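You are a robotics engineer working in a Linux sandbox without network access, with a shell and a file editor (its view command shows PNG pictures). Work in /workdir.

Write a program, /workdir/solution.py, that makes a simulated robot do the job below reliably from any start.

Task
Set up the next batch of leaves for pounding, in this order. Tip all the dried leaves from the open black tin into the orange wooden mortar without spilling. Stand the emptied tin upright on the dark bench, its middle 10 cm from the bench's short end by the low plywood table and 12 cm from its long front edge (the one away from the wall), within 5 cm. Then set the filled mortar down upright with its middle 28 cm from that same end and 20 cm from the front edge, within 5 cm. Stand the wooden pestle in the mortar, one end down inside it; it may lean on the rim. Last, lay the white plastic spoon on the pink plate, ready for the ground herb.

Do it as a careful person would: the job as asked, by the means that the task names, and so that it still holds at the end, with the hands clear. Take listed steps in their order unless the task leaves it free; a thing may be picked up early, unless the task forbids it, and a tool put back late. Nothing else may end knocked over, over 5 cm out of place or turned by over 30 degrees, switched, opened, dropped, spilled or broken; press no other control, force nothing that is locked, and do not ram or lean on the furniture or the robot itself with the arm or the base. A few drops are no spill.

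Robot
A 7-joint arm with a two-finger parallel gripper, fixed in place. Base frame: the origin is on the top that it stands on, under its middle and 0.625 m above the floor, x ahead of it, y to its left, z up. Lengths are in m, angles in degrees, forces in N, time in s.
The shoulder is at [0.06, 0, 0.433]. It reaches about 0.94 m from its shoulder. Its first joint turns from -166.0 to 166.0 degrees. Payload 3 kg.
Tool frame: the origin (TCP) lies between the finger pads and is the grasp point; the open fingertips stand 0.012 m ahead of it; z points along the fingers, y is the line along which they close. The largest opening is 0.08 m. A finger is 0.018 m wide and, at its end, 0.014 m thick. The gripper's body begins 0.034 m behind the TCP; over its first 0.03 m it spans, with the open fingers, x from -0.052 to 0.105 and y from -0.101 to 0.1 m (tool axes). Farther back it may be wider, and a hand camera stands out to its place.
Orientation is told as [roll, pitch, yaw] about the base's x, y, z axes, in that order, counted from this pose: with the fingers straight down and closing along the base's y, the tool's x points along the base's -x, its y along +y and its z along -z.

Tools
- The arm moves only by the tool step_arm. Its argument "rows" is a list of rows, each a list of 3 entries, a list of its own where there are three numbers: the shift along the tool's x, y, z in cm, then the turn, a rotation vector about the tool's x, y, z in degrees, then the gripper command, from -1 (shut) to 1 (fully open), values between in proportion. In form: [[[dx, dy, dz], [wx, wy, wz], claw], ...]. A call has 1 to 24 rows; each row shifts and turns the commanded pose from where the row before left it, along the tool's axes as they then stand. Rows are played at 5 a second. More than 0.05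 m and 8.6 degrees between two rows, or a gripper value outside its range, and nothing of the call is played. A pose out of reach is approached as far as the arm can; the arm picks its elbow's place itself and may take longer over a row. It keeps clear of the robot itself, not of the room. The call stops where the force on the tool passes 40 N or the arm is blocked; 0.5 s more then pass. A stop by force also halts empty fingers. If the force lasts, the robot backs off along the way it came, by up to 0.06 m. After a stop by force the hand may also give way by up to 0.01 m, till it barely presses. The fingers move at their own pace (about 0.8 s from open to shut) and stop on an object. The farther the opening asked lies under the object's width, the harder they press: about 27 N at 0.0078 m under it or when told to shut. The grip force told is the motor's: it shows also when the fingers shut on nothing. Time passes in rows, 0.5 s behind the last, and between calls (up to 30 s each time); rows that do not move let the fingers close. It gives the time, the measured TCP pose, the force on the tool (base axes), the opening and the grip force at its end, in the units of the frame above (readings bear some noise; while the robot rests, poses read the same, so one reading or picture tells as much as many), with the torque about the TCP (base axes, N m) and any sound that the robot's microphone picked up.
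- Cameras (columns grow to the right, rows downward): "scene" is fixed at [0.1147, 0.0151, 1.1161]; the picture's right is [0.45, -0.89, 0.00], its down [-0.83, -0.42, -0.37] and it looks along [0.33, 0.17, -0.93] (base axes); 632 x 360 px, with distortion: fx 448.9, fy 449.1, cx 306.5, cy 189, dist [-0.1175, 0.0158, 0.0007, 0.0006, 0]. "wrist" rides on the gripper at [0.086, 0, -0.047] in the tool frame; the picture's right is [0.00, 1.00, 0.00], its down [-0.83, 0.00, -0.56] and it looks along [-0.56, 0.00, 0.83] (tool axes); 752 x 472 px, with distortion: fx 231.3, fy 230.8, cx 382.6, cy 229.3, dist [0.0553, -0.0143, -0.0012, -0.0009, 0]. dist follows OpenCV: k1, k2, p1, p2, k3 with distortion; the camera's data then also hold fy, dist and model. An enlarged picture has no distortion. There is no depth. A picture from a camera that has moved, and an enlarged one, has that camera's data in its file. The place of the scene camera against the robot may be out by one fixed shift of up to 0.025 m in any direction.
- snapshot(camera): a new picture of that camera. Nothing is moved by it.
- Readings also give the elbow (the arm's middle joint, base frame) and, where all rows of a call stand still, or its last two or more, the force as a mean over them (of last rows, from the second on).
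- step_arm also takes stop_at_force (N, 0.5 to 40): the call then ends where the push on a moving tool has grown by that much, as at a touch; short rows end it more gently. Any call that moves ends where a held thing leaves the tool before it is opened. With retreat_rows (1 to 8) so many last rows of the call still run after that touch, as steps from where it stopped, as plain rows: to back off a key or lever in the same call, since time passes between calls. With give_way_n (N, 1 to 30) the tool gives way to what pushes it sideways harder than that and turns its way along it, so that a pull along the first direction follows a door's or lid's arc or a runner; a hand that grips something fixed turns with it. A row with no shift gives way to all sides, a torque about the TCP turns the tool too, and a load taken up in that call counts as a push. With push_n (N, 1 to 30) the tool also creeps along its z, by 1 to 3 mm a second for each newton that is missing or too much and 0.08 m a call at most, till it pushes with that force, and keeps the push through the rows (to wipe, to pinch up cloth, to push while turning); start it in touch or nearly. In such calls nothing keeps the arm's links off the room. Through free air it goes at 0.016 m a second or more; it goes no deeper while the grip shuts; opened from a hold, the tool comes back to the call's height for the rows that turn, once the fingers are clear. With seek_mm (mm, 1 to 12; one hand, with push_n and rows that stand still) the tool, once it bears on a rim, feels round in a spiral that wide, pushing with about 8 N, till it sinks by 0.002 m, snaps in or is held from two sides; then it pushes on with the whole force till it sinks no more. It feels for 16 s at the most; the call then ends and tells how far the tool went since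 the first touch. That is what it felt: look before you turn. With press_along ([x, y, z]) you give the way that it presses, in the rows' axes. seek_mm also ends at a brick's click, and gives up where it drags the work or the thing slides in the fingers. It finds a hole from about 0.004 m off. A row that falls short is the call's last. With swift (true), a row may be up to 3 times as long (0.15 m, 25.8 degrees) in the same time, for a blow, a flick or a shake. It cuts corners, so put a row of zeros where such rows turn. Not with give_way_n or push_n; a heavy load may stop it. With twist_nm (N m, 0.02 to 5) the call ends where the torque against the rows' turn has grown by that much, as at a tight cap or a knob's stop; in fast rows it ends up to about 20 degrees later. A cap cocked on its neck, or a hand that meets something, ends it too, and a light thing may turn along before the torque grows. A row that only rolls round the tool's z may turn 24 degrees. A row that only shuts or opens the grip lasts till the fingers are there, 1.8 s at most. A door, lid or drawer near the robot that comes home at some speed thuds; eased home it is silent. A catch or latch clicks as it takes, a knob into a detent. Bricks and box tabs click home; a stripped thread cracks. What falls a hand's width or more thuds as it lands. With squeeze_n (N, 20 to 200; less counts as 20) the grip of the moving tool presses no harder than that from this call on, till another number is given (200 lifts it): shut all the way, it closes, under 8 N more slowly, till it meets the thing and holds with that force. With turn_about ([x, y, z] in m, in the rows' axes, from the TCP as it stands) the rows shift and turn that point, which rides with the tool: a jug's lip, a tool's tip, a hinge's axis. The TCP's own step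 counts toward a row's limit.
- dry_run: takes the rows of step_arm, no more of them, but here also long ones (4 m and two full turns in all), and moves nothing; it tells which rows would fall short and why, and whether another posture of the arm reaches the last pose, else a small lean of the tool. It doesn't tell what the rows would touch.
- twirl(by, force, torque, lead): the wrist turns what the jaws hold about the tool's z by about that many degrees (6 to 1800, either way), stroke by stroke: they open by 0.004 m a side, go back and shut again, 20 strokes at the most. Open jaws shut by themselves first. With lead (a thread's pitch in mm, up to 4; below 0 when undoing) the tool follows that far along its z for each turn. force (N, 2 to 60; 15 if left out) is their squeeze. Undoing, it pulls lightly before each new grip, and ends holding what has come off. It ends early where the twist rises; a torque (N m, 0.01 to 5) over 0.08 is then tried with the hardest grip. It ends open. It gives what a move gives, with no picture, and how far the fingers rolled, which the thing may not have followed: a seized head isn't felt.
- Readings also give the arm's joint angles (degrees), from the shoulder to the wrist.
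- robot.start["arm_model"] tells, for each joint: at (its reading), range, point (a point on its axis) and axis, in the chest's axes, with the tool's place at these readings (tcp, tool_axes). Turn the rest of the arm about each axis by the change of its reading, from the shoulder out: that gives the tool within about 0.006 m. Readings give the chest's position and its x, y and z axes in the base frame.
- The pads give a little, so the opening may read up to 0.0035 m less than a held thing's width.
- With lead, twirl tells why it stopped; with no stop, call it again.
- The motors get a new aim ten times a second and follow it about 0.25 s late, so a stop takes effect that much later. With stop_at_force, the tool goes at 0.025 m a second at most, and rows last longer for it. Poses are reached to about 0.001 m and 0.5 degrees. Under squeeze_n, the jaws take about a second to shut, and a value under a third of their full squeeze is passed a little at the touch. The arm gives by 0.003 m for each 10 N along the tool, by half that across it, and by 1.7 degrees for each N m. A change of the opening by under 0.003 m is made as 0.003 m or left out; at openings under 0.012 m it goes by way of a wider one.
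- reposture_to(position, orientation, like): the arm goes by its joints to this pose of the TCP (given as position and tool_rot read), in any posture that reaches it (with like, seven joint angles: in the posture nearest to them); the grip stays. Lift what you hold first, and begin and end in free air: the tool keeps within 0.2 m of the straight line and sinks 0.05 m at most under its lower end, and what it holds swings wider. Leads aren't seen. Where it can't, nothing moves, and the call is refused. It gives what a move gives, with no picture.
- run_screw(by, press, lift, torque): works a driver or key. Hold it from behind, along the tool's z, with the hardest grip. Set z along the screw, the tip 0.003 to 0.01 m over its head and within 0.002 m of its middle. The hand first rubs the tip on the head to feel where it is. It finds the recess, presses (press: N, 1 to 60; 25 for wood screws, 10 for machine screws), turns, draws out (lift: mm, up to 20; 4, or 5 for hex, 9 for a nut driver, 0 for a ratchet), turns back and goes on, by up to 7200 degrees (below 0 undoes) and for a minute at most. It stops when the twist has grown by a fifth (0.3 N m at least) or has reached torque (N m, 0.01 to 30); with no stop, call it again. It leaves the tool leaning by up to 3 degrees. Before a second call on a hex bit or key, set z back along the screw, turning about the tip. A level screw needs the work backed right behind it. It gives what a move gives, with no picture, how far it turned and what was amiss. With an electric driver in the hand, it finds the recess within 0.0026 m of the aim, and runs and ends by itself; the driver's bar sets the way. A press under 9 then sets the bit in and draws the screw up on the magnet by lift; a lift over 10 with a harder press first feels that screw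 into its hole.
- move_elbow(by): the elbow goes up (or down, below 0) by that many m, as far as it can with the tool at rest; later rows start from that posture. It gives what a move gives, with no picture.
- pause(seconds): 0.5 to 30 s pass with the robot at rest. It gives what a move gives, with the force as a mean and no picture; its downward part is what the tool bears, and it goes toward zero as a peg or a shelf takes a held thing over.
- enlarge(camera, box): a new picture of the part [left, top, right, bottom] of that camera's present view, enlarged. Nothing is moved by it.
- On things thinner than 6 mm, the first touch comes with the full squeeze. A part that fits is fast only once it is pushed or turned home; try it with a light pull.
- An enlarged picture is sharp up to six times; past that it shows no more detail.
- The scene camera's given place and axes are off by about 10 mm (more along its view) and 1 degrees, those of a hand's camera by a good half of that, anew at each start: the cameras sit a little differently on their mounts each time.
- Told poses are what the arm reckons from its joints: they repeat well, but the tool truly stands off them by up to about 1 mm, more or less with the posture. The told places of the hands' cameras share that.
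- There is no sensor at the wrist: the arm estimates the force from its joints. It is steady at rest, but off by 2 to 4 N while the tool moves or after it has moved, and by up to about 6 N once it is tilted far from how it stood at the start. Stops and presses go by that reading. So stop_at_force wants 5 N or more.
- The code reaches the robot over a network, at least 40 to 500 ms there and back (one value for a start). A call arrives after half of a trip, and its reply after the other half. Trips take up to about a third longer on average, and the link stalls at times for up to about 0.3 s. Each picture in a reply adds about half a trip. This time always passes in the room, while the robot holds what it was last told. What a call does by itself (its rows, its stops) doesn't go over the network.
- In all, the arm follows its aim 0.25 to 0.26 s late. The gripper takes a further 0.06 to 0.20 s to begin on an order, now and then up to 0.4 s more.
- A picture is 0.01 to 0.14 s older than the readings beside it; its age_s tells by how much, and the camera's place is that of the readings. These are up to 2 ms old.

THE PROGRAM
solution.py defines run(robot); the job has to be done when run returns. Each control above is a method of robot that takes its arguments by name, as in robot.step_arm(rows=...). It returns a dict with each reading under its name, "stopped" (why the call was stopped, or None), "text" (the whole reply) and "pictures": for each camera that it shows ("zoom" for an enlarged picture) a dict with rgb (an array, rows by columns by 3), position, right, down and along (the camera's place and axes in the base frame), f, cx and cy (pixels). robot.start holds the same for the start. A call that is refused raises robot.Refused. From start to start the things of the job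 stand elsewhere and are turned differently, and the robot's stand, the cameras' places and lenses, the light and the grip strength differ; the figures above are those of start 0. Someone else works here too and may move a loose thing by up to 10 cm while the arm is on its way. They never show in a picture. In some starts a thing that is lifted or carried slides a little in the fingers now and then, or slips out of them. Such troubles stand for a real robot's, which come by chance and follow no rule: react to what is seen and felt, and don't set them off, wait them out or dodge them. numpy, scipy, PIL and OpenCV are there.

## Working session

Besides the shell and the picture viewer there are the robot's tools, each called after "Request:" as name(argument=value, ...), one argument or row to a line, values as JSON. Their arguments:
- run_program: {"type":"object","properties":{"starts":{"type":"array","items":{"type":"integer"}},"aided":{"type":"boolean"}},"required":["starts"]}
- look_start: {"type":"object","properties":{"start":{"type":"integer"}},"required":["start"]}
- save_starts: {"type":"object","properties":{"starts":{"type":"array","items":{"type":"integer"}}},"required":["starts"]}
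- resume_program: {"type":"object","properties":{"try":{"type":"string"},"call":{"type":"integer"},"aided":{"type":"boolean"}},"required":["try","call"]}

Start 0 reads:
clock: 0.0
position: [0.1394, 0.4303, 0.512]
tool_rot: [-0.2, -0.1, 0.0]
wrist_force: [0.0, 0.0, 0.0]
torque: [0.0, 0.0, 0.0]
finger_gap: 0.0799
grasp_force: 0.1
joint angles: [75.7, -21.9, 3.4, 129.5, 1.2, 72.5, 78.4]
elbow: [0.0451, -0.0388, 0.7569]
chest position: [-0.0, 0.0001, 0.4329]
chest axes: [[1.0, -0.0004, 0.0], [0.0004, 1.0, 0.0], [0.0, 0.0, 1.0]]
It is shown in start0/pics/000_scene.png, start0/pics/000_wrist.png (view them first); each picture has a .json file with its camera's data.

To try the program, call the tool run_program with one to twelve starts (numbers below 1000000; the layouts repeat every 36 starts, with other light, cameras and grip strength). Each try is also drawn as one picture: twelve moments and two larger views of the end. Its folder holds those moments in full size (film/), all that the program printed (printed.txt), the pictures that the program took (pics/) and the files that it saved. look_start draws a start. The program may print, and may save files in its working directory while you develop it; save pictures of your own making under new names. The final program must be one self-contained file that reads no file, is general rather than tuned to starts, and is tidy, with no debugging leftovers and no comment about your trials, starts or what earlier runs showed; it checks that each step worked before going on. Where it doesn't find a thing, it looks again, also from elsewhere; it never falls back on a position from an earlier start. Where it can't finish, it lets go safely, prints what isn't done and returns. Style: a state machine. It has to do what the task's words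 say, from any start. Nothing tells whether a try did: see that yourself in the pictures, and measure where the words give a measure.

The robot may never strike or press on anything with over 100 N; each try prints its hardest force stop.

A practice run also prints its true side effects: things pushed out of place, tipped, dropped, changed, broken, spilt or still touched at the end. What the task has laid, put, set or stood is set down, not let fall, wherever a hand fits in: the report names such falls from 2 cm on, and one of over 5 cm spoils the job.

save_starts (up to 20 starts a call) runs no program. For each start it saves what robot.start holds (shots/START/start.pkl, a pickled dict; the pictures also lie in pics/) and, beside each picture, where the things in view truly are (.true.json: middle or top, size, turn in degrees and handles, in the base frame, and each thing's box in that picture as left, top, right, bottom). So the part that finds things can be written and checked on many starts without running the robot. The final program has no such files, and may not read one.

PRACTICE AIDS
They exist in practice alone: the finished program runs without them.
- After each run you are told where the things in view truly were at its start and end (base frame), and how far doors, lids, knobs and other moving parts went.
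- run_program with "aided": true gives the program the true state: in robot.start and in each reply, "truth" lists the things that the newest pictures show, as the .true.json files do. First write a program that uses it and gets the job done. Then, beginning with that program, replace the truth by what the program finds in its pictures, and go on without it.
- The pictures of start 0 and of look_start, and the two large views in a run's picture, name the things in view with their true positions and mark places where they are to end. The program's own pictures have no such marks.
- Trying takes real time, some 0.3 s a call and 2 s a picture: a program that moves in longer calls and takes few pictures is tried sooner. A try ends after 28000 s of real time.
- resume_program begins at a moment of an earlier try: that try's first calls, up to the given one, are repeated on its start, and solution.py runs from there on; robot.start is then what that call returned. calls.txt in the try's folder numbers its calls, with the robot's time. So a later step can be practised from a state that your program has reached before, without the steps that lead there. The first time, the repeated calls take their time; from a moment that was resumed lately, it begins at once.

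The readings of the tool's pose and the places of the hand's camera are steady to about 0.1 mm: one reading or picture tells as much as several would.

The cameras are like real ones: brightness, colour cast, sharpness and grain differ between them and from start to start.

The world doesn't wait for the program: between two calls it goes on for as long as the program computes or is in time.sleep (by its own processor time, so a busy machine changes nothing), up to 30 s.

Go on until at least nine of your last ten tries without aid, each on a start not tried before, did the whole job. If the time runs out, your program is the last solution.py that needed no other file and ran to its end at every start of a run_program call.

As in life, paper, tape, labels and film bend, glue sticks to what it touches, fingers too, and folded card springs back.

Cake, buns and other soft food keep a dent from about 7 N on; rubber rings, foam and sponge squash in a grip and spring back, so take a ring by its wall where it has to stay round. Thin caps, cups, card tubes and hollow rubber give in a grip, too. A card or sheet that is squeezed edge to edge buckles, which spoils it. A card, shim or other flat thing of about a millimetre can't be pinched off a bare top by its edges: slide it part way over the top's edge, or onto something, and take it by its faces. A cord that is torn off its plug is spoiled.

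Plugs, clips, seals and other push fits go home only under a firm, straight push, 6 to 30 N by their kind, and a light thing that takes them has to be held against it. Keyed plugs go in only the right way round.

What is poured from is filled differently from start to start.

```bash
cd /workdir; ls -laR . | head -50; cat start0/pics/*.json; nproc; free -g; python3 -c "import sys, numpy, scipy, cv2, PIL; print(sys.version, numpy.__version__, scipy.__version__, cv2.__version__, PIL.__version__)"
```

```text
.:
total 16
drwxr-xr-x  4 agent agent 4096 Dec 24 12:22 .
drwxr-xr-x 22 root  root  4096 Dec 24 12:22 ..
drwxr-xr-x  2 agent agent 4096 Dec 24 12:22 pics
drwxr-xr-x  3 agent agent 4096 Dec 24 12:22 start0

./pics:
total 8
drwxr-xr-x 2 agent agent 4096 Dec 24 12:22 .
drwxr-xr-x 4 agent agent 4096 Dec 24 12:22 ..

./start0:
total 12
drwxr-xr-x 3 agent agent 4096 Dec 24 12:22 .
drwxr-xr-x 4 agent agent 4096 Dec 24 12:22 ..
drwxr-xr-x 2 agent agent 4096 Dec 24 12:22 pics

./start0/pics:
total 872
drwxr-xr-x 2 agent agent   4096 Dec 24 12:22 .
drwxr-xr-x 3 agent agent   4096 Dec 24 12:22 ..
-rw-r--r-- 1 agent agent    275 Jan  1  1970 000_scene.json
-rw-r--r-- 1 agent agent 351655 Jan  1  1970 000_scene.png
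-rw-r--r-- 1 agent agent    277 Jan  1  1970 000_wrist.json
-rw-r--r-- 1 agent agent 524160 Jan  1  1970 000_wrist.png
{"position": [0.1147, 0.0151, 1.1161], "right": [0.4506, -0.8927, 0.0], "down": [-0.8303, -0.4191, -0.3674], "along": [0.328, 0.1655, -0.9301], "f": 448.9, "cx": 306.5, "cy": 189.0, "fy": 449.1, "dist": [-0.1175, 0.0158, 0.0007, 0.0006, 0], "model": "radial", "age_s": 0.061}{"position": [0.0529, 0.4307, 0.5594], "right": [-0.0008, 1.0, -0.0027], "down": [0.8264, 0.0021, 0.5631], "along": [0.5631, -0.0019, -0.8264], "f": 231.3, "cx": 382.6, "cy": 229.3, "fy": 230.8, "dist": [0.0553, -0.0143, -0.0012, -0.0009, 0], "model": "radial", "age_s": 0.029}2
               total        used        free      shared  buff/cache   available
Mem:               3           0           3           0           0           3
Swap:              0           0           0
3.13.15 (main, Aug  5 2026, 12:25:43) [GCC 15.3.0] 2.3.5 1.16.1 4.12.0 12.3.0
```

View /workdir/start0/pics/000_scene.png

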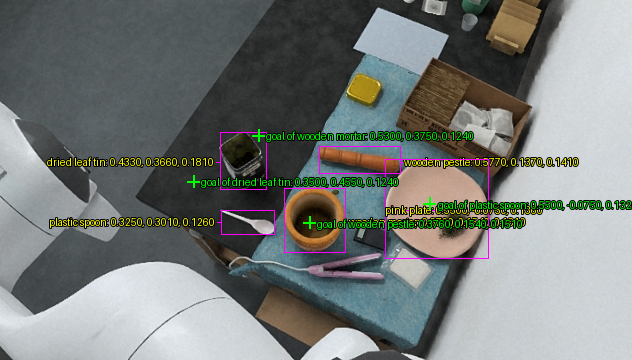

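View /workdir/start0/pics/000_wrist.png

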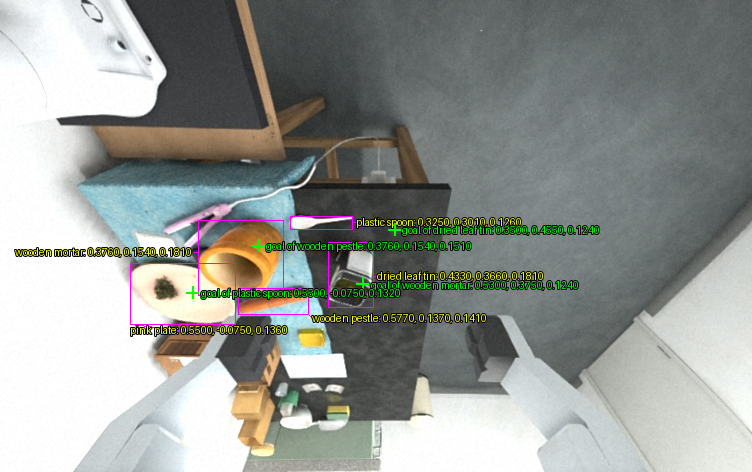

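Request:
save_starts(
  starts=[0,1,2,3,4,5,6,7,8,9,10,11,12,13,14,15,16,17,18,19],
)

```text
shots/0: start.pkl, pics/000_scene.true.json, pics/000_wrist.true.json
shots/1: start.pkl, pics/000_scene.true.json, pics/000_wrist.true.json
shots/2: start.pkl, pics/000_scene.true.json, pics/000_wrist.true.json
shots/3: start.pkl, pics/000_scene.true.json, pics/000_wrist.true.json
shots/4: start.pkl, pics/000_scene.true.json, pics/000_wrist.true.json
shots/5: start.pkl, pics/000_scene.true.json, pics/000_wrist.true.json
shots/6: start.pkl, pics/000_scene.true.json, pics/000_wrist.true.json
shots/7: start.pkl, pics/000_scene.true.json, pics/000_wrist.true.json
shots/8: start.pkl, pics/000_scene.true.json, pics/000_wrist.true.json
shots/9: start.pkl, pics/000_scene.true.json, pics/000_wrist.true.json
shots/10: start.pkl, pics/000_scene.true.json, pics/000_wrist.true.json
shots/11: start.pkl, pics/000_scene.true.json, pics/000_wrist.true.json
shots/12: start.pkl, pics/000_scene.true.json, pics/000_wrist.true.json
shots/13: start.pkl, pics/000_scene.true.json, pics/000_wrist.true.json
shots/14: start.pkl, pics/000_scene.true.json, pics/000_wrist.true.json
shots/15: start.pkl, pics/000_scene.true.json, pics/000_wrist.true.json
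shots/16: start.pkl, pics/000_scene.true.json, pics/000_wrist.true.json
shots/17: start.pkl, pics/000_scene.true.json, pics/000_wrist.true.json
shots/18: start.pkl, pics/000_scene.true.json, pics/000_wrist.true.json
shots/19: start.pkl, pics/000_scene.true.json, pics/000_wrist.true.json
```

```bash
cd /workdir; ls -R shots/0; cat shots/0/pics/000_scene.true.json; echo; cat shots/0/pics/000_wrist.true.json; echo; python3 -c "
import pickle
d=pickle.load(open('shots/0/start.pkl','rb'))
for k,v in d.items():
    if k=='pictures':
        for c,p in v.items():
            print(c,{a:(b if a!='rgb' else b.shape) for a,b in p.items()})
    else: print(k,repr(v))
"
```

```text
shots/0:
pics
start.pkl

shots/0/pics:
000_scene.json
000_scene.png
000_scene.true.json
000_wrist.json
000_wrist.png
000_wrist.true.json
{"time_s": 0.0, "things": [{"name": "dried leaf tin", "centre": [0.433, 0.366, 0.181], "size": [0.074, 0.074, 0.113], "yaw": -26.0, "tilt": 0, "foot_top_z": [0.124, 0.237], "box": [220, 132, 266, 189]}, {"name": "wooden mortar", "centre": [0.376, 0.154, 0.181], "size": [0.123, 0.121, 0.111], "yaw": 180.0, "tilt": 0, "foot_top_z": [0.125, 0.236], "box": [284, 188, 345, 252]}, {"name": "bench front strip", "top": [0.88, 0.445, 0.124], "size": [1.2, 0.25], "yaw": 180.0}, {"name": "wooden pestle", "centre": [0.577, 0.137, 0.141], "size": [0.194, 0.035, 0.035], "yaw": -74.0, "tilt": 9, "foot_top_z": [0.121, 0.162], "box": [319, 146, 400, 173]}, {"name": "mortar", "top": [0.376, 0.154, 0.151], "size": [0.064, 0.064], "yaw": 180.0}, {"name": "plastic spoon", "centre": [0.325, 0.301, 0.126], "size": [0.135, 0.03, 0.009], "yaw": -84.0, "tilt": 4, "foot_top_z": [0.117, 0.135], "box": [221, 210, 274, 234]}, {"name": "pink plate", "centre": [0.55, -0.075, 0.136], "size": [0.226, 0.226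, 0.022], "yaw": 173.0, "tilt": 0, "foot_top_z": [0.125, 0.147], "box": [385, 159, 488, 258]}]}
{"time_s": 0.0, "things": [{"name": "dried leaf tin", "centre": [0.433, 0.366, 0.181], "size": [0.074, 0.074, 0.113], "yaw": -26.0, "tilt": 0, "foot_top_z": [0.124, 0.237], "box": [328, 242, 373, 307]}, {"name": "wooden mortar", "centre": [0.376, 0.154, 0.181], "size": [0.123, 0.121, 0.111], "yaw": 180.0, "tilt": 0, "foot_top_z": [0.125, 0.236], "box": [198, 220, 283, 295]}, {"name": "bench front strip", "top": [0.88, 0.445, 0.124], "size": [1.2, 0.25], "yaw": 180.0}, {"name": "wooden pestle", "centre": [0.577, 0.137, 0.141], "size": [0.194, 0.035, 0.035], "yaw": -74.0, "tilt": 9, "foot_top_z": [0.121, 0.162], "box": [238, 288, 308, 314]}, {"name": "mortar", "top": [0.376, 0.154, 0.151], "size": [0.064, 0.064], "yaw": 180.0}, {"name": "plastic spoon", "centre": [0.325, 0.301, 0.126], "size": [0.135, 0.03, 0.009], "yaw": -84.0, "tilt": 4, "foot_top_z": [0.117, 0.135], "box": [290, 216, 352, 229]}, {"name": "pink plate", "centre": [0.55, -0.075, 0.136], "size": [0.226, 0.226, 0.022], "yaw": 173.0, "tilt": 0, "foot_top_z": [0.125, 0.147], "box": [130, 263, 235, 324]}]}
stopped None
text 'clock: 0.0\nposition: [0.1394, 0.4303, 0.512]\ntool_rot: [-0.2, -0.1, 0.0]\nwrist_force: [0.0, 0.0, 0.0]\ntorque: [0.0, 0.0, 0.0]\nfinger_gap: 0.0799\ngrasp_force: 0.1\njoint angles: [75.7, -21.9, 3.4, 129.5, 1.2, 72.5, 78.4]\nelbow: [0.0451, -0.0388, 0.7569]\nchest position: [-0.0, 0.0001, 0.4329]\nchest axes: [[1.0, -0.0004, 0.0], [0.0004, 1.0, 0.0], [0.0, 0.0, 1.0]]'
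clock 0.0
position [0.1394, 0.4303, 0.512]
tool_rot [-0.2, -0.1, 0.0]
wrist_force [0.0, 0.0, 0.0]
torque [0.0, 0.0, 0.0]
finger_gap 0.0799
grasp_force 0.1
joint angles [75.7, -21.9, 3.4, 129.5, 1.2, 72.5, 78.4]
elbow [0.0451, -0.0388, 0.7569]
chest position [-0.0, 0.0001, 0.4329]
chest axes [[1.0, -0.0004, 0.0], [0.0004, 1.0, 0.0], [0.0, 0.0, 1.0]]
scene {'position': array([0.1147, 0.0151, 1.1161]), 'right': array([ 0.4506, -0.8927,  0.    ]), 'down': array([-0.8303, -0.4191, -0.3674]), 'along': array([ 0.328 ,  0.1655, -0.9301]), 'f': 448.9, 'cx': 306.5, 'cy': 189.0, 'fy': 449.1, 'dist': array([-0.1175,  0.0158,  0.0007,  0.0006,  0.    ]), 'model': 'radial', 'age_s': 0.061, 'rgb': (360, 632, 3)}
wrist {'position': array([0.0529, 0.4307, 0.5594]), 'right': array([-8.0e-04,  1.0e+00, -2.7e-03]), 'down': array([0.8264, 0.0021, 0.5631]), 'along': array([ 0.5631, -0.0019, -0.8264]), 'f': 231.3, 'cx': 382.6, 'cy': 229.3, 'fy': 230.8, 'dist': array([ 0.0553, -0.0143, -0.0012, -0.0009,  0.    ]), 'model': 'radial', 'age_s': 0.029, 'rgb': (472, 752, 3)}
arm_model {'at': [75.66, -21.9, 3.43, 129.49, 1.23, 72.51, 78.44], 'range': [[-164.0, 164.0], [-99.0, 99.0], [-164.0, 164.0], [6.0, 174.0], [-164.0, 164.0], [-33.0, 179.0], [-209.0, 119.0]], 'point': [[0.06, 0.0, 0.0], [0.06, 0.0, 0.0], [0.0308, -0.1142, 0.2932], [0.045, -0.0389, 0.3239], [0.1215, 0.3445, 0.2863], [0.1215, 0.3445, 0.2863], [0.1392, 0.4304, 0.1791]], 'axis': [[0.0, 0.0, 1.0], [-0.9688, 0.2477, 0.0], [-0.0924, -0.3613, 0.9279], [-0.9808, 0.1935, -0.0223], [0.1911, 0.9337, -0.3028], [-0.9798, 0.2, -0.0018], [0.0013, -0.0027, -1.0]], 'slides': [False, False, False, False, False, False, False], 'tcp': [0.1393, 0.4301, 0.0791], 'tool_axes': [[-1.0, -0.0004, -0.0013], [-0.0004, 1.0, -0.0027], [0.0013, -0.0027, -1.0]]}
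```

Request:
save_starts(
  starts=[20,21,22,23,24,25,26,27,28,29,30,31,32,33,34,35,36,37,38,39],
)

```text
shots/20: start.pkl, pics/000_scene.true.json, pics/000_wrist.true.json
shots/21: start.pkl, pics/000_scene.true.json, pics/000_wrist.true.json
shots/22: start.pkl, pics/000_scene.true.json, pics/000_wrist.true.json
shots/23: start.pkl, pics/000_scene.true.json, pics/000_wrist.true.json
shots/24: start.pkl, pics/000_scene.true.json, pics/000_wrist.true.json
shots/25: start.pkl, pics/000_scene.true.json, pics/000_wrist.true.json
shots/26: start.pkl, pics/000_scene.true.json, pics/000_wrist.true.json
shots/27: start.pkl, pics/000_scene.true.json, pics/000_wrist.true.json
shots/28: start.pkl, pics/000_scene.true.json, pics/000_wrist.true.json
shots/29: start.pkl, pics/000_scene.true.json, pics/000_wrist.true.json
shots/30: start.pkl, pics/000_scene.true.json, pics/000_wrist.true.json
shots/31: start.pkl, pics/000_scene.true.json, pics/000_wrist.true.json
shots/32: start.pkl, pics/000_scene.true.json, pics/000_wrist.true.json
shots/33: start.pkl, pics/000_scene.true.json, pics/000_wrist.true.json
shots/34: start.pkl, pics/000_scene.true.json, pics/000_wrist.true.json
shots/35: start.pkl, pics/000_scene.true.json, pics/000_wrist.true.json
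shots/36: start.pkl, pics/000_scene.true.json, pics/000_wrist.true.json
shots/37: start.pkl, pics/000_scene.true.json, pics/000_wrist.true.json
shots/38: start.pkl, pics/000_scene.true.json, pics/000_wrist.true.json
shots/39: start.pkl, pics/000_scene.true.json, pics/000_wrist.true.json
```

```bash
cd /workdir; mkdir -p dev; cat > dev/tab.py <<'E'
import json,pickle,numpy as np
for s in range(40):
    d=pickle.load(open(f'shots/{s}/start.pkl','rb'))
    T={}
    for c in ('scene','wrist'):
        for t in json.load(open(f'shots/{s}/pics/000_{c}.true.json'))['things']: T[t['name']]=t
    def f(n):
        if n not in T: return 'NONE'
        t=T[n]; c=t.get('centre',t.get('top')); return '%.3f %.3f %.3f %4d'%(*c,t['yaw'])
    print(s,'|tin',f('dried leaf tin'),'|mor',f('wooden mortar'),'|pes',f('wooden pestle'),'|sp',f('plastic spoon'),'|pl',f('pink plate'),'|b',f('bench front strip'), set(T)-{'dried leaf tin','wooden mortar','wooden pestle','plastic spoon','pink plate','bench front strip','mortar'} or '')
print()
for s in range(40):
    d=pickle.load(open(f'shots/{s}/start.pkl','rb'))
    T={}
    for c in ('scene','wrist'):
        for t in json.load(open(f'shots/{s}/pics/000_{c}.true.json'))['things']: T[t['name']]=t
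    p=d['pictures']['scene']
    print(s,d['position'],d['tool_rot'],p['position'],p['along'],p['f'],d['pictures']['wrist']['f'],[T[n]['size'] for n in ('dried leaf tin','wooden mortar','wooden pestle','plastic spoon') if n in T])
E
python3 dev/tab.py
cat > dev/mont.py <<'E'
import sys,cv2,numpy as np
def mont(files,out,cols=3,scale=1.0,labels=None):
    ims=[cv2.imread(f) if isinstance(f,str) else f for f in files]
    ims=[cv2.resize(i,None,fx=scale,fy=scale,interpolation=cv2.INTER_AREA if scale<1 else cv2.INTER_CUBIC) for i in ims]
    h=max(i.shape[0] for i in ims); w=max(i.shape[1] for i in ims)
    rows=(len(ims)+cols-1)//cols
    M=np.zeros((rows*h,cols*w,3),np.uint8)
    for k,i in enumerate(ims):
        i=i.copy()
        if labels: cv2.putText(i,str(labels[k]),(4,18),0,0.6,(0,0,255),2)
        M[k//cols*h:k//cols*h+i.shape[0],k%cols*w:k%cols*w+i.shape[1]]=i
    cv2.imwrite(out,M)
if __name__=='__main__':
    mont(sys.argv[4:],sys.argv[1],int(sys.argv[2]),float(sys.argv[3]),[f.split('/')[-1][:-4] for f in sys.argv[4:]])
E
python3 -c "
import sys; sys.path.insert(0,'dev')
from mont import mont
mont([f'shots/{s}/pics/000_scene.png' for s in range(12)],'dev/m1.png',3,1,list(range(12)))
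mont([f'shots/{s}/pics/000_wrist.png' for s in range(9)],'dev/m2.png',3,.85,list(range(12)))
"
```

```text
0 |tin 0.433 0.366 0.181  -26 |mor 0.376 0.154 0.181  180 |pes 0.577 0.137 0.141  -74 |sp 0.325 0.301 0.126  -84 |pl 0.550 -0.075 0.136  173 |b 0.880 0.445 0.124  180 
1 |tin 0.618 0.407 0.181 -151 |mor 0.376 0.154 0.181 -180 |pes 0.577 0.137 0.141  -74 |sp 0.360 0.295 0.126  -43 |pl 0.550 -0.075 0.136  173 |b 0.880 0.445 0.124 -180 {'pocket scale', 'filter bag pack', 'heat sealer', 'sealer jaw'}
2 |tin 0.412 0.426 0.181 -170 |mor 0.376 0.154 0.181  180 |pes 0.577 0.137 0.141  -74 |sp 0.350 0.319 0.126   36 |pl 0.550 -0.075 0.136  173 |b 0.880 0.445 0.124  180 
3 |tin 0.434 0.452 0.181 -160 |mor 0.376 0.154 0.181 -180 |pes 0.577 0.137 0.141  -74 |sp 0.346 0.324 0.126  -63 |pl 0.550 -0.075 0.136  173 |b 0.880 0.445 0.124 -180 
4 |tin 0.538 0.365 0.181 -120 |mor 0.376 0.154 0.181  180 |pes 0.577 0.137 0.141  -74 |sp 0.374 0.303 0.126  -42 |pl 0.550 -0.075 0.136  173 |b 0.880 0.445 0.124  180 
5 |tin 0.539 0.431 0.181  -79 |mor 0.376 0.154 0.181  180 |pes 0.577 0.137 0.141  -74 |sp 0.421 0.475 0.126   89 |pl 0.550 -0.075 0.136  173 |b 0.880 0.445 0.124  180 
6 |tin 0.467 0.530 0.181   76 |mor 0.376 0.154 0.181  180 |pes 0.577 0.137 0.141  -74 |sp 0.414 0.310 0.126   72 |pl 0.550 -0.075 0.136  173 |b 0.880 0.445 0.124  180 
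7 |tin 0.640 0.436 0.181 -116 |mor 0.376 0.154 0.181  180 |pes 0.577 0.137 0.141  -74 |sp 0.437 0.343 0.126  -92 |pl 0.550 -0.075 0.136  173 |b 0.880 0.445 0.124  180 
8 |tin 0.545 0.383 0.181  -70 |mor 0.376 0.154 0.181  180 |pes 0.577 0.137 0.141  -74 |sp 0.355 0.275 0.126    3 |pl 0.550 -0.075 0.136  173 |b 0.880 0.445 0.124  180 
9 |tin 0.713 0.362 0.181   79 |mor 0.376 0.154 0.181 -180 |pes 0.577 0.137 0.141  -74 |sp 0.386 0.293 0.126  -49 |pl 0.550 -0.075 0.136  173 |b 0.880 0.445 0.124 -180 
10 |tin 0.672 0.479 0.181  -36 |mor 0.376 0.154 0.181  180 |pes 0.577 0.137 0.141  -74 |sp 0.358 0.315 0.126 -120 |pl 0.550 -0.075 0.136  173 |b 0.880 0.445 0.124  180 
11 |tin 0.731 0.374 0.181  128 |mor 0.376 0.154 0.181  180 |pes 0.577 0.137 0.141  -74 |sp 0.418 0.311 0.126  -90 |pl 0.550 -0.075 0.136  173 |b 0.880 0.445 0.124  180 {'pocket scale', 'filter bag pack', 'sealer jaw', 'scale tare key'}
12 |tin 0.612 0.421 0.181 -143 |mor 0.376 0.154 0.181 -180 |pes 0.577 0.137 0.141  -74 |sp 0.369 0.303 0.126 -110 |pl 0.550 -0.075 0.136  173 |b 0.880 0.445 0.124 -180 {'pocket scale', 'scale power key', 'scale tare key', 'stacked drawstring tea bag'}
13 |tin 0.451 0.354 0.181 -176 |mor 0.376 0.154 0.181  180 |pes 0.577 0.137 0.141  -74 |sp 0.360 0.312 0.126  -81 |pl 0.550 -0.075 0.136  173 |b 0.880 0.445 0.124  180 {'sealer power key', 'filter bag pack', 'sealer jaw', 'heat sealer', 'pocket scale', 'scale power key', 'scale tare key'}
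14 |tin 0.547 0.375 0.181  159 |mor 0.376 0.154 0.181  180 |pes 0.577 0.137 0.141  -74 |sp 0.399 0.300 0.126  112 |pl 0.550 -0.075 0.136  173 |b 0.880 0.445 0.124  180 
15 |tin 0.604 0.462 0.181 -160 |mor 0.376 0.154 0.181  180 |pes 0.577 0.137 0.141  -74 |sp 0.365 0.322 0.126   29 |pl 0.550 -0.075 0.136  173 |b 0.880 0.445 0.124  180 {'sealer power key', 'filter bag pack', 'sealer jaw', 'pocket scale', 'heat sealer', 'scale tare key'}
16 |tin 0.441 0.447 0.181  157 |mor 0.376 0.154 0.181  180 |pes 0.577 0.137 0.141  -74 |sp 0.357 0.288 0.126 -143 |pl 0.550 -0.075 0.136  173 |b 0.880 0.445 0.124  180 
17 |tin 0.644 0.495 0.181 -168 |mor 0.376 0.154 0.181 -180 |pes 0.577 0.137 0.141  -74 |sp 0.391 0.280 0.126  180 |pl 0.550 -0.075 0.136  173 |b 0.880 0.445 0.124 -180 {'filter bag pack', 'sealer jaw', 'pocket scale', 'heat sealer', 'scale tare key'}
18 |tin 0.692 0.507 0.181 -163 |mor 0.376 0.154 0.181  180 |pes 0.577 0.137 0.141  -74 |sp 0.389 0.300 0.126 -117 |pl 0.550 -0.075 0.136  173 |b 0.880 0.445 0.124  180 {'sealer power key', 'sealer jaw', 'pocket scale', 'heat sealer', 'scale tare key'}
19 |tin 0.645 0.472 0.181   -6 |mor 0.455 0.170 0.181   88 |pes 0.577 0.137 0.141  -74 |sp 0.393 0.302 0.126  -38 |pl 0.550 -0.075 0.136  173 |b 0.880 0.445 0.124  180 
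20 |tin 0.644 0.359 0.181  -53 |mor 0.376 0.154 0.181  180 |pes 0.577 0.137 0.141  -74 |sp 0.323 0.304 0.126   71 |pl 0.550 -0.075 0.136  173 |b 0.880 0.445 0.124  180 
21 |tin 0.525 0.494 0.181  -55 |mor 0.376 0.154 0.181  180 |pes 0.577 0.137 0.141  -74 |sp 0.384 0.314 0.126   86 |pl 0.550 -0.075 0.136  173 |b 0.880 0.445 0.124  180 
22 |tin 0.395 0.481 0.181   37 |mor 0.376 0.154 0.181  180 |pes 0.577 0.137 0.141  -74 |sp 0.366 0.320 0.126  171 |pl 0.550 -0.075 0.136  173 |b 0.880 0.445 0.124  180 
23 |tin 0.550 0.310 0.181  180 |mor 0.376 0.154 0.181  180 |pes 0.577 0.137 0.141  -74 |sp 0.348 0.349 0.126  -43 |pl 0.550 -0.075 0.136  173 |b 0.880 0.445 0.124  180 
24 |tin 0.728 0.361 0.181   58 |mor 0.376 0.154 0.181  180 |pes 0.577 0.137 0.141  -74 |sp 0.376 0.308 0.126 -136 |pl 0.550 -0.075 0.136  173 |b 0.880 0.445 0.124  180 {'scale power key', 'scale tare key'}
25 |tin 0.690 0.389 0.181  -27 |mor 0.376 0.154 0.181 -180 |pes 0.577 0.137 0.141  -74 |sp 0.369 0.300 0.126  -21 |pl 0.550 -0.075 0.136  173 |b 0.880 0.445 0.124 -180 
26 |tin 0.683 0.468 0.181   25 |mor 0.450 0.153 0.181  -94 |pes 0.577 0.137 0.141  -74 |sp 0.382 0.308 0.126   53 |pl 0.550 -0.075 0.136  173 |b 0.880 0.445 0.124 -180 
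27 |tin 0.592 0.372 0.181  -55 |mor 0.376 0.154 0.181  180 |pes 0.577 0.137 0.141  -74 |sp 0.311 0.302 0.126   93 |pl 0.550 -0.075 0.136  173 |b 0.880 0.445 0.124  180 
28 |tin 0.693 0.354 0.181  176 |mor 0.376 0.154 0.181  180 |pes 0.577 0.137 0.141  -74 |sp 0.365 0.274 0.126   11 |pl 0.550 -0.075 0.136  173 |b 0.880 0.445 0.124  180 {'sealer power key', 'sealer jaw', 'pocket scale', 'heat sealer', 'scale power key', 'scale tare key'}
29 |tin 0.328 0.348 0.181    0 |mor 0.376 0.154 0.181  180 |pes 0.577 0.137 0.141  -74 |sp 0.391 0.280 0.126  180 |pl 0.550 -0.075 0.136  173 |b 0.880 0.445 0.124  180 {'sealer power key', 'stacked drawstring tea bag', 'filter bag pack', 'sealer jaw', 'pocket scale', 'heat sealer', 'scale power key', 'scale tare key'}
30 |tin 0.431 0.493 0.181  -57 |mor 0.376 0.154 0.181  180 |pes 0.577 0.137 0.141  -74 |sp 0.374 0.314 0.126  -97 |pl 0.550 -0.075 0.136  173 |b 0.880 0.445 0.124  180 
31 |tin 0.608 0.396 0.181   70 |mor 0.376 0.154 0.181  180 |pes 0.577 0.137 0.141  -74 |sp 0.384 0.326 0.126  151 |pl 0.550 -0.075 0.136  173 |b 0.880 0.445 0.124  180 
32 |tin 0.501 0.452 0.181    7 |mor 0.376 0.154 0.181  180 |pes 0.577 0.137 0.141  -74 |sp 0.345 0.330 0.126  124 |pl 0.550 -0.075 0.136  173 |b 0.880 0.445 0.124  180 
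33 |tin 0.484 0.490 0.181  -92 |mor 0.376 0.154 0.181  180 |pes 0.577 0.137 0.141  -74 |sp 0.384 0.299 0.126   61 |pl 0.550 -0.075 0.136  173 |b 0.880 0.445 0.124  180 
34 |tin 0.644 0.328 0.181  176 |mor 0.376 0.154 0.181  180 |pes 0.577 0.137 0.141  -74 |sp 0.430 0.358 0.126 -101 |pl 0.550 -0.075 0.136  173 |b 0.880 0.445 0.124  180 {'stacked drawstring tea bag', 'pocket scale', 'scale power key', 'scale tare key', 'sealed sachet'}
35 |tin 0.694 0.459 0.181   49 |mor 0.376 0.154 0.181  180 |pes 0.577 0.137 0.141  -74 |sp 0.360 0.277 0.126   -7 |pl 0.550 -0.075 0.136  173 |b 0.880 0.445 0.124  180 {'sealer power key', 'sealer jaw', 'pocket scale', 'heat sealer', 'scale tare key'}
36 |tin 0.433 0.366 0.181  -26 |mor 0.376 0.154 0.181  180 |pes 0.577 0.137 0.141  -74 |sp 0.325 0.302 0.126  -84 |pl 0.550 -0.075 0.136  173 |b 0.880 0.445 0.124  180 {'stacked drawstring tea bag', 'sealed sachet'}
37 |tin 0.618 0.407 0.181 -152 |mor 0.376 0.154 0.181  180 |pes 0.577 0.137 0.141  -74 |sp 0.360 0.295 0.126  -43 |pl 0.550 -0.075 0.136  173 |b 0.880 0.445 0.124  180 {'stacked drawstring tea bag', 'sealer jaw', 'pocket scale', 'scale power key', 'scale tare key', 'sealed sachet'}
38 |tin 0.412 0.426 0.181 -170 |mor 0.376 0.154 0.181 -180 |pes 0.577 0.137 0.141  -74 |sp 0.350 0.319 0.126   36 |pl 0.550 -0.075 0.136  173 |b 0.880 0.445 0.124 -180 
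39 |tin 0.434 0.452 0.181 -160 |mor 0.376 0.154 0.181  180 |pes 0.577 0.137 0.141  -74 |sp 0.346 0.323 0.126  -63 |pl 0.550 -0.075 0.136  173 |b 0.880 0.445 0.124  180 {'sealer power key', 'stacked drawstring tea bag', 'filter bag pack', 'sealer jaw', 'pocket scale', 'heat sealer', 'scale power key', 'scale tare key'}

0 [0.1394, 0.4303, 0.512] [-0.2, -0.1, 0.0] [0.1147 0.0151 1.1161] [ 0.328   0.1655 -0.9301] 448.9 231.3 [[0.074, 0.074, 0.113], [0.123, 0.121, 0.111], [0.194, 0.035, 0.035], [0.135, 0.03, 0.009]]
1 [0.3811, 0.0072, 0.5553] [0.0, 0.0, 0.0] [0.839  0.719  0.7598] [-0.5295 -0.6071 -0.5924] 361.7 231.3 [[0.074, 0.074, 0.113], [0.123, 0.121, 0.111], [0.194, 0.035, 0.035], [0.135, 0.03, 0.009]]
2 [0.4305, 0.0852, 0.5877] [0.0, 0.1, -0.1] [0.5019 0.7903 0.8137] [-0.1877 -0.7227 -0.6651] 421.6 231.3 [[0.074, 0.074, 0.113], [0.123, 0.121, 0.111], [0.194, 0.035, 0.035], [0.135, 0.03, 0.009]]
3 [0.1583, 0.3869, 0.5216] [-0.1, 0.0, 0.0] [0.8047 0.6019 0.8516] [-0.5193 -0.4837 -0.7045] 421.4 231.3 [[0.074, 0.074, 0.113], [0.123, 0.121, 0.111], [0.194, 0.035, 0.035], [0.135, 0.03, 0.009]]
4 [0.4112, 0.2713, 0.5917] [0.0, 0.0, -0.1] [-0.192   0.5031  0.7474] [ 0.7401 -0.4243 -0.5217] 449.8 231.3 [[0.074, 0.074, 0.113], [0.123, 0.121, 0.111], [0.194, 0.035, 0.035], [0.135, 0.03, 0.009]]
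5 [0.2175, 0.4834, 0.5634] [0.0, 0.0, 0.0] [-0.1255  0.3752  0.964 ] [ 0.5498 -0.2087 -0.8088] 464.3 231.3 [[0.074, 0.074, 0.113], [0.123, 0.121, 0.111], [0.194, 0.035, 0.035], [0.135, 0.03, 0.009]]
6 [0.2845, 0.3927, 0.5412] [-0.1, 0.0, 0.0] [0.9098 0.2377 1.0019] [-0.5696 -0.0408 -0.8209] 421.1 231.3 [[0.074, 0.074, 0.113], [0.123, 0.121, 0.111], [0.194, 0.035, 0.035], [0.135, 0.03, 0.009]]
7 [0.4442, 0.0187, 0.6123] [-0.1, 0.1, 0.1] [0.1989 1.0265 1.19  ] [ 0.1994 -0.6693 -0.7157] 464.3 231.3 [[0.074, 0.074, 0.113], [0.123, 0.121, 0.111], [0.194, 0.035, 0.035], [0.135, 0.03, 0.009]]
8 [0.3249, -0.0865, 0.592] [0.0, 0.0, -0.1] [-0.0769  0.4273  0.9295] [ 0.5762 -0.3284 -0.7484] 418.6 231.3 [[0.074, 0.074, 0.113], [0.123, 0.121, 0.111], [0.194, 0.035, 0.035], [0.135, 0.03, 0.009]]
9 [0.3271, -0.0765, 0.6124] [0.0, 0.0, 0.0] [0.6677 0.9156 1.2481] [-0.2509 -0.6078 -0.7534] 440.1 231.3 [[0.074, 0.074, 0.113], [0.123, 0.121, 0.111], [0.194, 0.035, 0.035], [0.135, 0.03, 0.009]]
10 [0.4901, 0.1757, 0.6037] [0.0, 0.0, 0.0] [-0.4152  0.4479  0.5257] [ 0.9409 -0.2665 -0.2089] 464.3 231.3 [[0.074, 0.074, 0.113], [0.123, 0.121, 0.111], [0.194, 0.035, 0.035], [0.135, 0.03, 0.009]]
11 [0.4321, -0.0449, 0.5594] [0.0, 0.0, -0.1] [1.0667 0.3544 0.9124] [-0.6494 -0.1753 -0.74  ] 375.4 231.3 [[0.074, 0.074, 0.113], [0.123, 0.121, 0.111], [0.194, 0.035, 0.035], [0.135, 0.03, 0.009]]
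12 [0.4881, -0.0103, 0.572] [0.0, 0.0, 0.0] [0.4358 0.6312 1.0421] [-0.1019 -0.4838 -0.8692] 369.9 231.3 [[0.074, 0.074, 0.113], [0.123, 0.121, 0.111], [0.194, 0.035, 0.035], [0.135, 0.03, 0.009]]
13 [0.3912, 0.1243, 0.5249] [0.0, 0.0, -0.1] [0.8471 0.4602 0.8768] [-0.5563 -0.347  -0.7551] 449.5 231.3 [[0.074, 0.074, 0.113], [0.123, 0.121, 0.111], [0.194, 0.035, 0.035], [0.135, 0.03, 0.009]]
14 [0.243, 0.4199, 0.5768] [0.1, -0.1, 0.1] [0.7433 0.6743 0.8422] [-0.4473 -0.55   -0.7053] 411.8 231.3 [[0.074, 0.074, 0.113], [0.123, 0.121, 0.111], [0.194, 0.035, 0.035], [0.135, 0.03, 0.009]]
15 [0.4005, 0.0899, 0.5068] [0.0, 0.0, -0.1] [0.4162 0.7835 0.8906] [-0.0513 -0.6706 -0.74  ] 390.4 231.3 [[0.074, 0.074, 0.113], [0.123, 0.121, 0.111], [0.194, 0.035, 0.035], [0.135, 0.03, 0.009]]
16 [0.202, 0.408, 0.549] [0.1, 0.0, 0.0] [0.8573 0.3488 0.972 ] [-0.5542 -0.2101 -0.8055] 425.7 231.3 [[0.074, 0.074, 0.113], [0.123, 0.121, 0.111], [0.194, 0.035, 0.035], [0.135, 0.03, 0.009]]
17 [0.4004, -0.0901, 0.5541] [0.0, 0.1, 0.0] [0.8808 0.7258 0.8397] [-0.5096 -0.551  -0.6608] 340.1 231.3 [[0.074, 0.074, 0.113], [0.123, 0.121, 0.111], [0.194, 0.035, 0.035], [0.135, 0.03, 0.009]]
18 [0.4244, 0.1871, 0.5469] [0.1, -0.1, -0.1] [1.001  0.3682 1.0144] [-0.5346 -0.1718 -0.8274] 393.3 231.3 [[0.074, 0.074, 0.113], [0.123, 0.121, 0.111], [0.194, 0.035, 0.035], [0.135, 0.03, 0.009]]
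19 [0.4173, 0.2472, 0.5951] [0.0, 0.0, 0.0] [ 0.4554 -0.0439  1.217 ] [ 0.0137  0.2428 -0.97  ] 347.1 231.3 [[0.074, 0.074, 0.113], [0.123, 0.121, 0.111], [0.194, 0.035, 0.035], [0.135, 0.03, 0.009]]
20 [0.3557, 0.252, 0.594] [0.0, 0.0, -0.1] [-0.1089  0.5647  0.8429] [ 0.6097 -0.4601 -0.6455] 464.3 231.3 [[0.074, 0.074, 0.113], [0.123, 0.121, 0.111], [0.194, 0.035, 0.035], [0.135, 0.03, 0.009]]
21 [0.362, 0.0948, 0.6089] [0.0, -0.1, 0.1] [-0.0356  0.409   1.0495] [ 0.4708 -0.2372 -0.8498] 464.3 231.3 [[0.074, 0.074, 0.113], [0.123, 0.121, 0.111], [0.194, 0.035, 0.035], [0.135, 0.03, 0.009]]
22 [0.4167, 0.257, 0.5558] [0.0, 0.1, 0.0] [0.7363 0.5811 0.9712] [-0.3957 -0.445  -0.8034] 414.9 231.3 [[0.074, 0.074, 0.113], [0.123, 0.121, 0.111], [0.194, 0.035, 0.035], [0.135, 0.03, 0.009]]
23 [0.2429, 0.4202, 0.5608] [-0.1, 0.0, -0.1] [0.3864 0.6272 0.9775] [ 0.0773 -0.5384 -0.8391] 391.1 231.3 [[0.074, 0.074, 0.113], [0.123, 0.121, 0.111], [0.194, 0.035, 0.035], [0.135, 0.03, 0.009]]
24 [0.4554, 0.2322, 0.546] [0.0, 0.0, -0.1] [0.9969 0.4553 0.9074] [-0.5709 -0.2627 -0.7779] 388.0 231.3 [[0.074, 0.074, 0.113], [0.123, 0.121, 0.111], [0.194, 0.035, 0.035], [0.135, 0.03, 0.009]]
25 [0.1665, 0.4892, 0.5264] [0.0, 0.0, 0.0] [ 0.452  -0.0537  1.1915] [-0.0411  0.2416 -0.9695] 379.5 231.3 [[0.074, 0.074, 0.113], [0.123, 0.121, 0.111], [0.194, 0.035, 0.035], [0.135, 0.03, 0.009]]
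26 [0.3554, 0.2044, 0.5776] [-0.1, -0.4, 0.3] [1.0682 0.8704 1.1459] [-0.4912 -0.4913 -0.7193] 464.3 231.3 [[0.074, 0.074, 0.113], [0.123, 0.121, 0.111], [0.194, 0.035, 0.035], [0.135, 0.03, 0.009]]
27 [0.5282, 0.0616, 0.5903] [0.0, 0.0, 0.0] [-0.0888  0.6152  0.7864] [ 0.6224 -0.5537 -0.5532] 395.7 231.3 [[0.074, 0.074, 0.113], [0.123, 0.121, 0.111], [0.194, 0.035, 0.035], [0.135, 0.03, 0.009]]
28 [0.4629, 0.17, 0.5174] [0.1, 0.0, 0.1] [0.7812 0.5105 0.9594] [-0.4152 -0.3418 -0.8431] 350.1 231.3 [[0.074, 0.074, 0.113], [0.123, 0.121, 0.111], [0.194, 0.035, 0.035], [0.135, 0.03, 0.009]]
29 [0.4573, 0.0066, 0.5129] [0.0, 0.0, 0.0] [0.2193 0.479  0.8361] [-0.0187 -0.5222 -0.8526] 296.0 231.3 [[0.074, 0.074, 0.113], [0.123, 0.121, 0.111], [0.194, 0.035, 0.035], [0.135, 0.03, 0.009]]
30 [0.3248, -0.0871, 0.5863] [0.0, 0.0, 0.0] [-0.4177  0.7385  1.0027] [ 0.6994 -0.4567 -0.5497] 464.3 231.3 [[0.074, 0.074, 0.113], [0.123, 0.121, 0.111], [0.194, 0.035, 0.035], [0.135, 0.03, 0.009]]
31 [0.2543, 0.3575, 0.5512] [-0.1, 0.1, 0.0] [0.9199 0.4661 0.8879] [-0.5807 -0.3204 -0.7484] 384.1 231.3 [[0.074, 0.074, 0.113], [0.123, 0.121, 0.111], [0.194, 0.035, 0.035], [0.135, 0.03, 0.009]]
32 [0.3304, 0.3389, 0.5327] [0.0, 0.0, 0.0] [ 1.1127 -0.0466  1.2155] [-0.5813  0.1576 -0.7983] 464.3 231.3 [[0.074, 0.074, 0.113], [0.123, 0.121, 0.111], [0.194, 0.035, 0.035], [0.135, 0.03, 0.009]]
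33 [0.3901, 0.1227, 0.5942] [0.0, -0.1, 0.0] [-0.3094  0.5077  1.2408] [ 0.5834 -0.2725 -0.7651] 464.3 231.3 [[0.074, 0.074, 0.113], [0.123, 0.121, 0.111], [0.194, 0.035, 0.035], [0.135, 0.03, 0.009]]
34 [0.5131, 0.0207, 0.5123] [0.0, 0.0, -0.1] [0.5466 0.6643 0.8785] [-0.2511 -0.5876 -0.7692] 386.7 231.3 [[0.074, 0.074, 0.113], [0.123, 0.121, 0.111], [0.194, 0.035, 0.035], [0.135, 0.03, 0.009]]
35 [0.4271, 0.1373, 0.5491] [0.0, -0.1, 0.0] [0.8017 0.6035 1.018 ] [-0.3756 -0.3663 -0.8513] 345.4 231.3 [[0.074, 0.074, 0.113], [0.123, 0.121, 0.111], [0.194, 0.035, 0.035], [0.135, 0.03, 0.009]]
36 [0.6942, -0.0159, 0.5263] [0.0, 0.0, 0.0] [0.0809 0.4934 0.6856] [ 0.7719 -0.1649 -0.614 ] 324.7 231.3 [[0.074, 0.074, 0.113], [0.123, 0.121, 0.111], [0.194, 0.035, 0.035], [0.135, 0.03, 0.009]]
37 [0.4983, 0.059, 0.5116] [0.0, 0.0, 0.0] [0.8208 0.4944 0.9499] [-0.4522 -0.3375 -0.8256] 356.7 231.3 [[0.074, 0.074, 0.113], [0.123, 0.121, 0.111], [0.194, 0.035, 0.035], [0.135, 0.03, 0.009]]
38 [0.3761, 0.4022, 0.5857] [0.0, 0.0, 0.0] [0.9201 0.2454 0.9614] [-0.6001 -0.0868 -0.7952] 419.1 231.3 [[0.074, 0.074, 0.113], [0.123, 0.121, 0.111], [0.194, 0.035, 0.035], [0.135, 0.03, 0.009]]
39 [0.4264, 0.0126, 0.5125] [0.0, 0.0, -0.1] [0.7369 0.5527 0.9245] [-0.4184 -0.4395 -0.7948] 399.1 231.3 [[0.074, 0.074, 0.113], [0.123, 0.121, 0.111], [0.194, 0.035, 0.035], [0.135, 0.03, 0.009]]
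```

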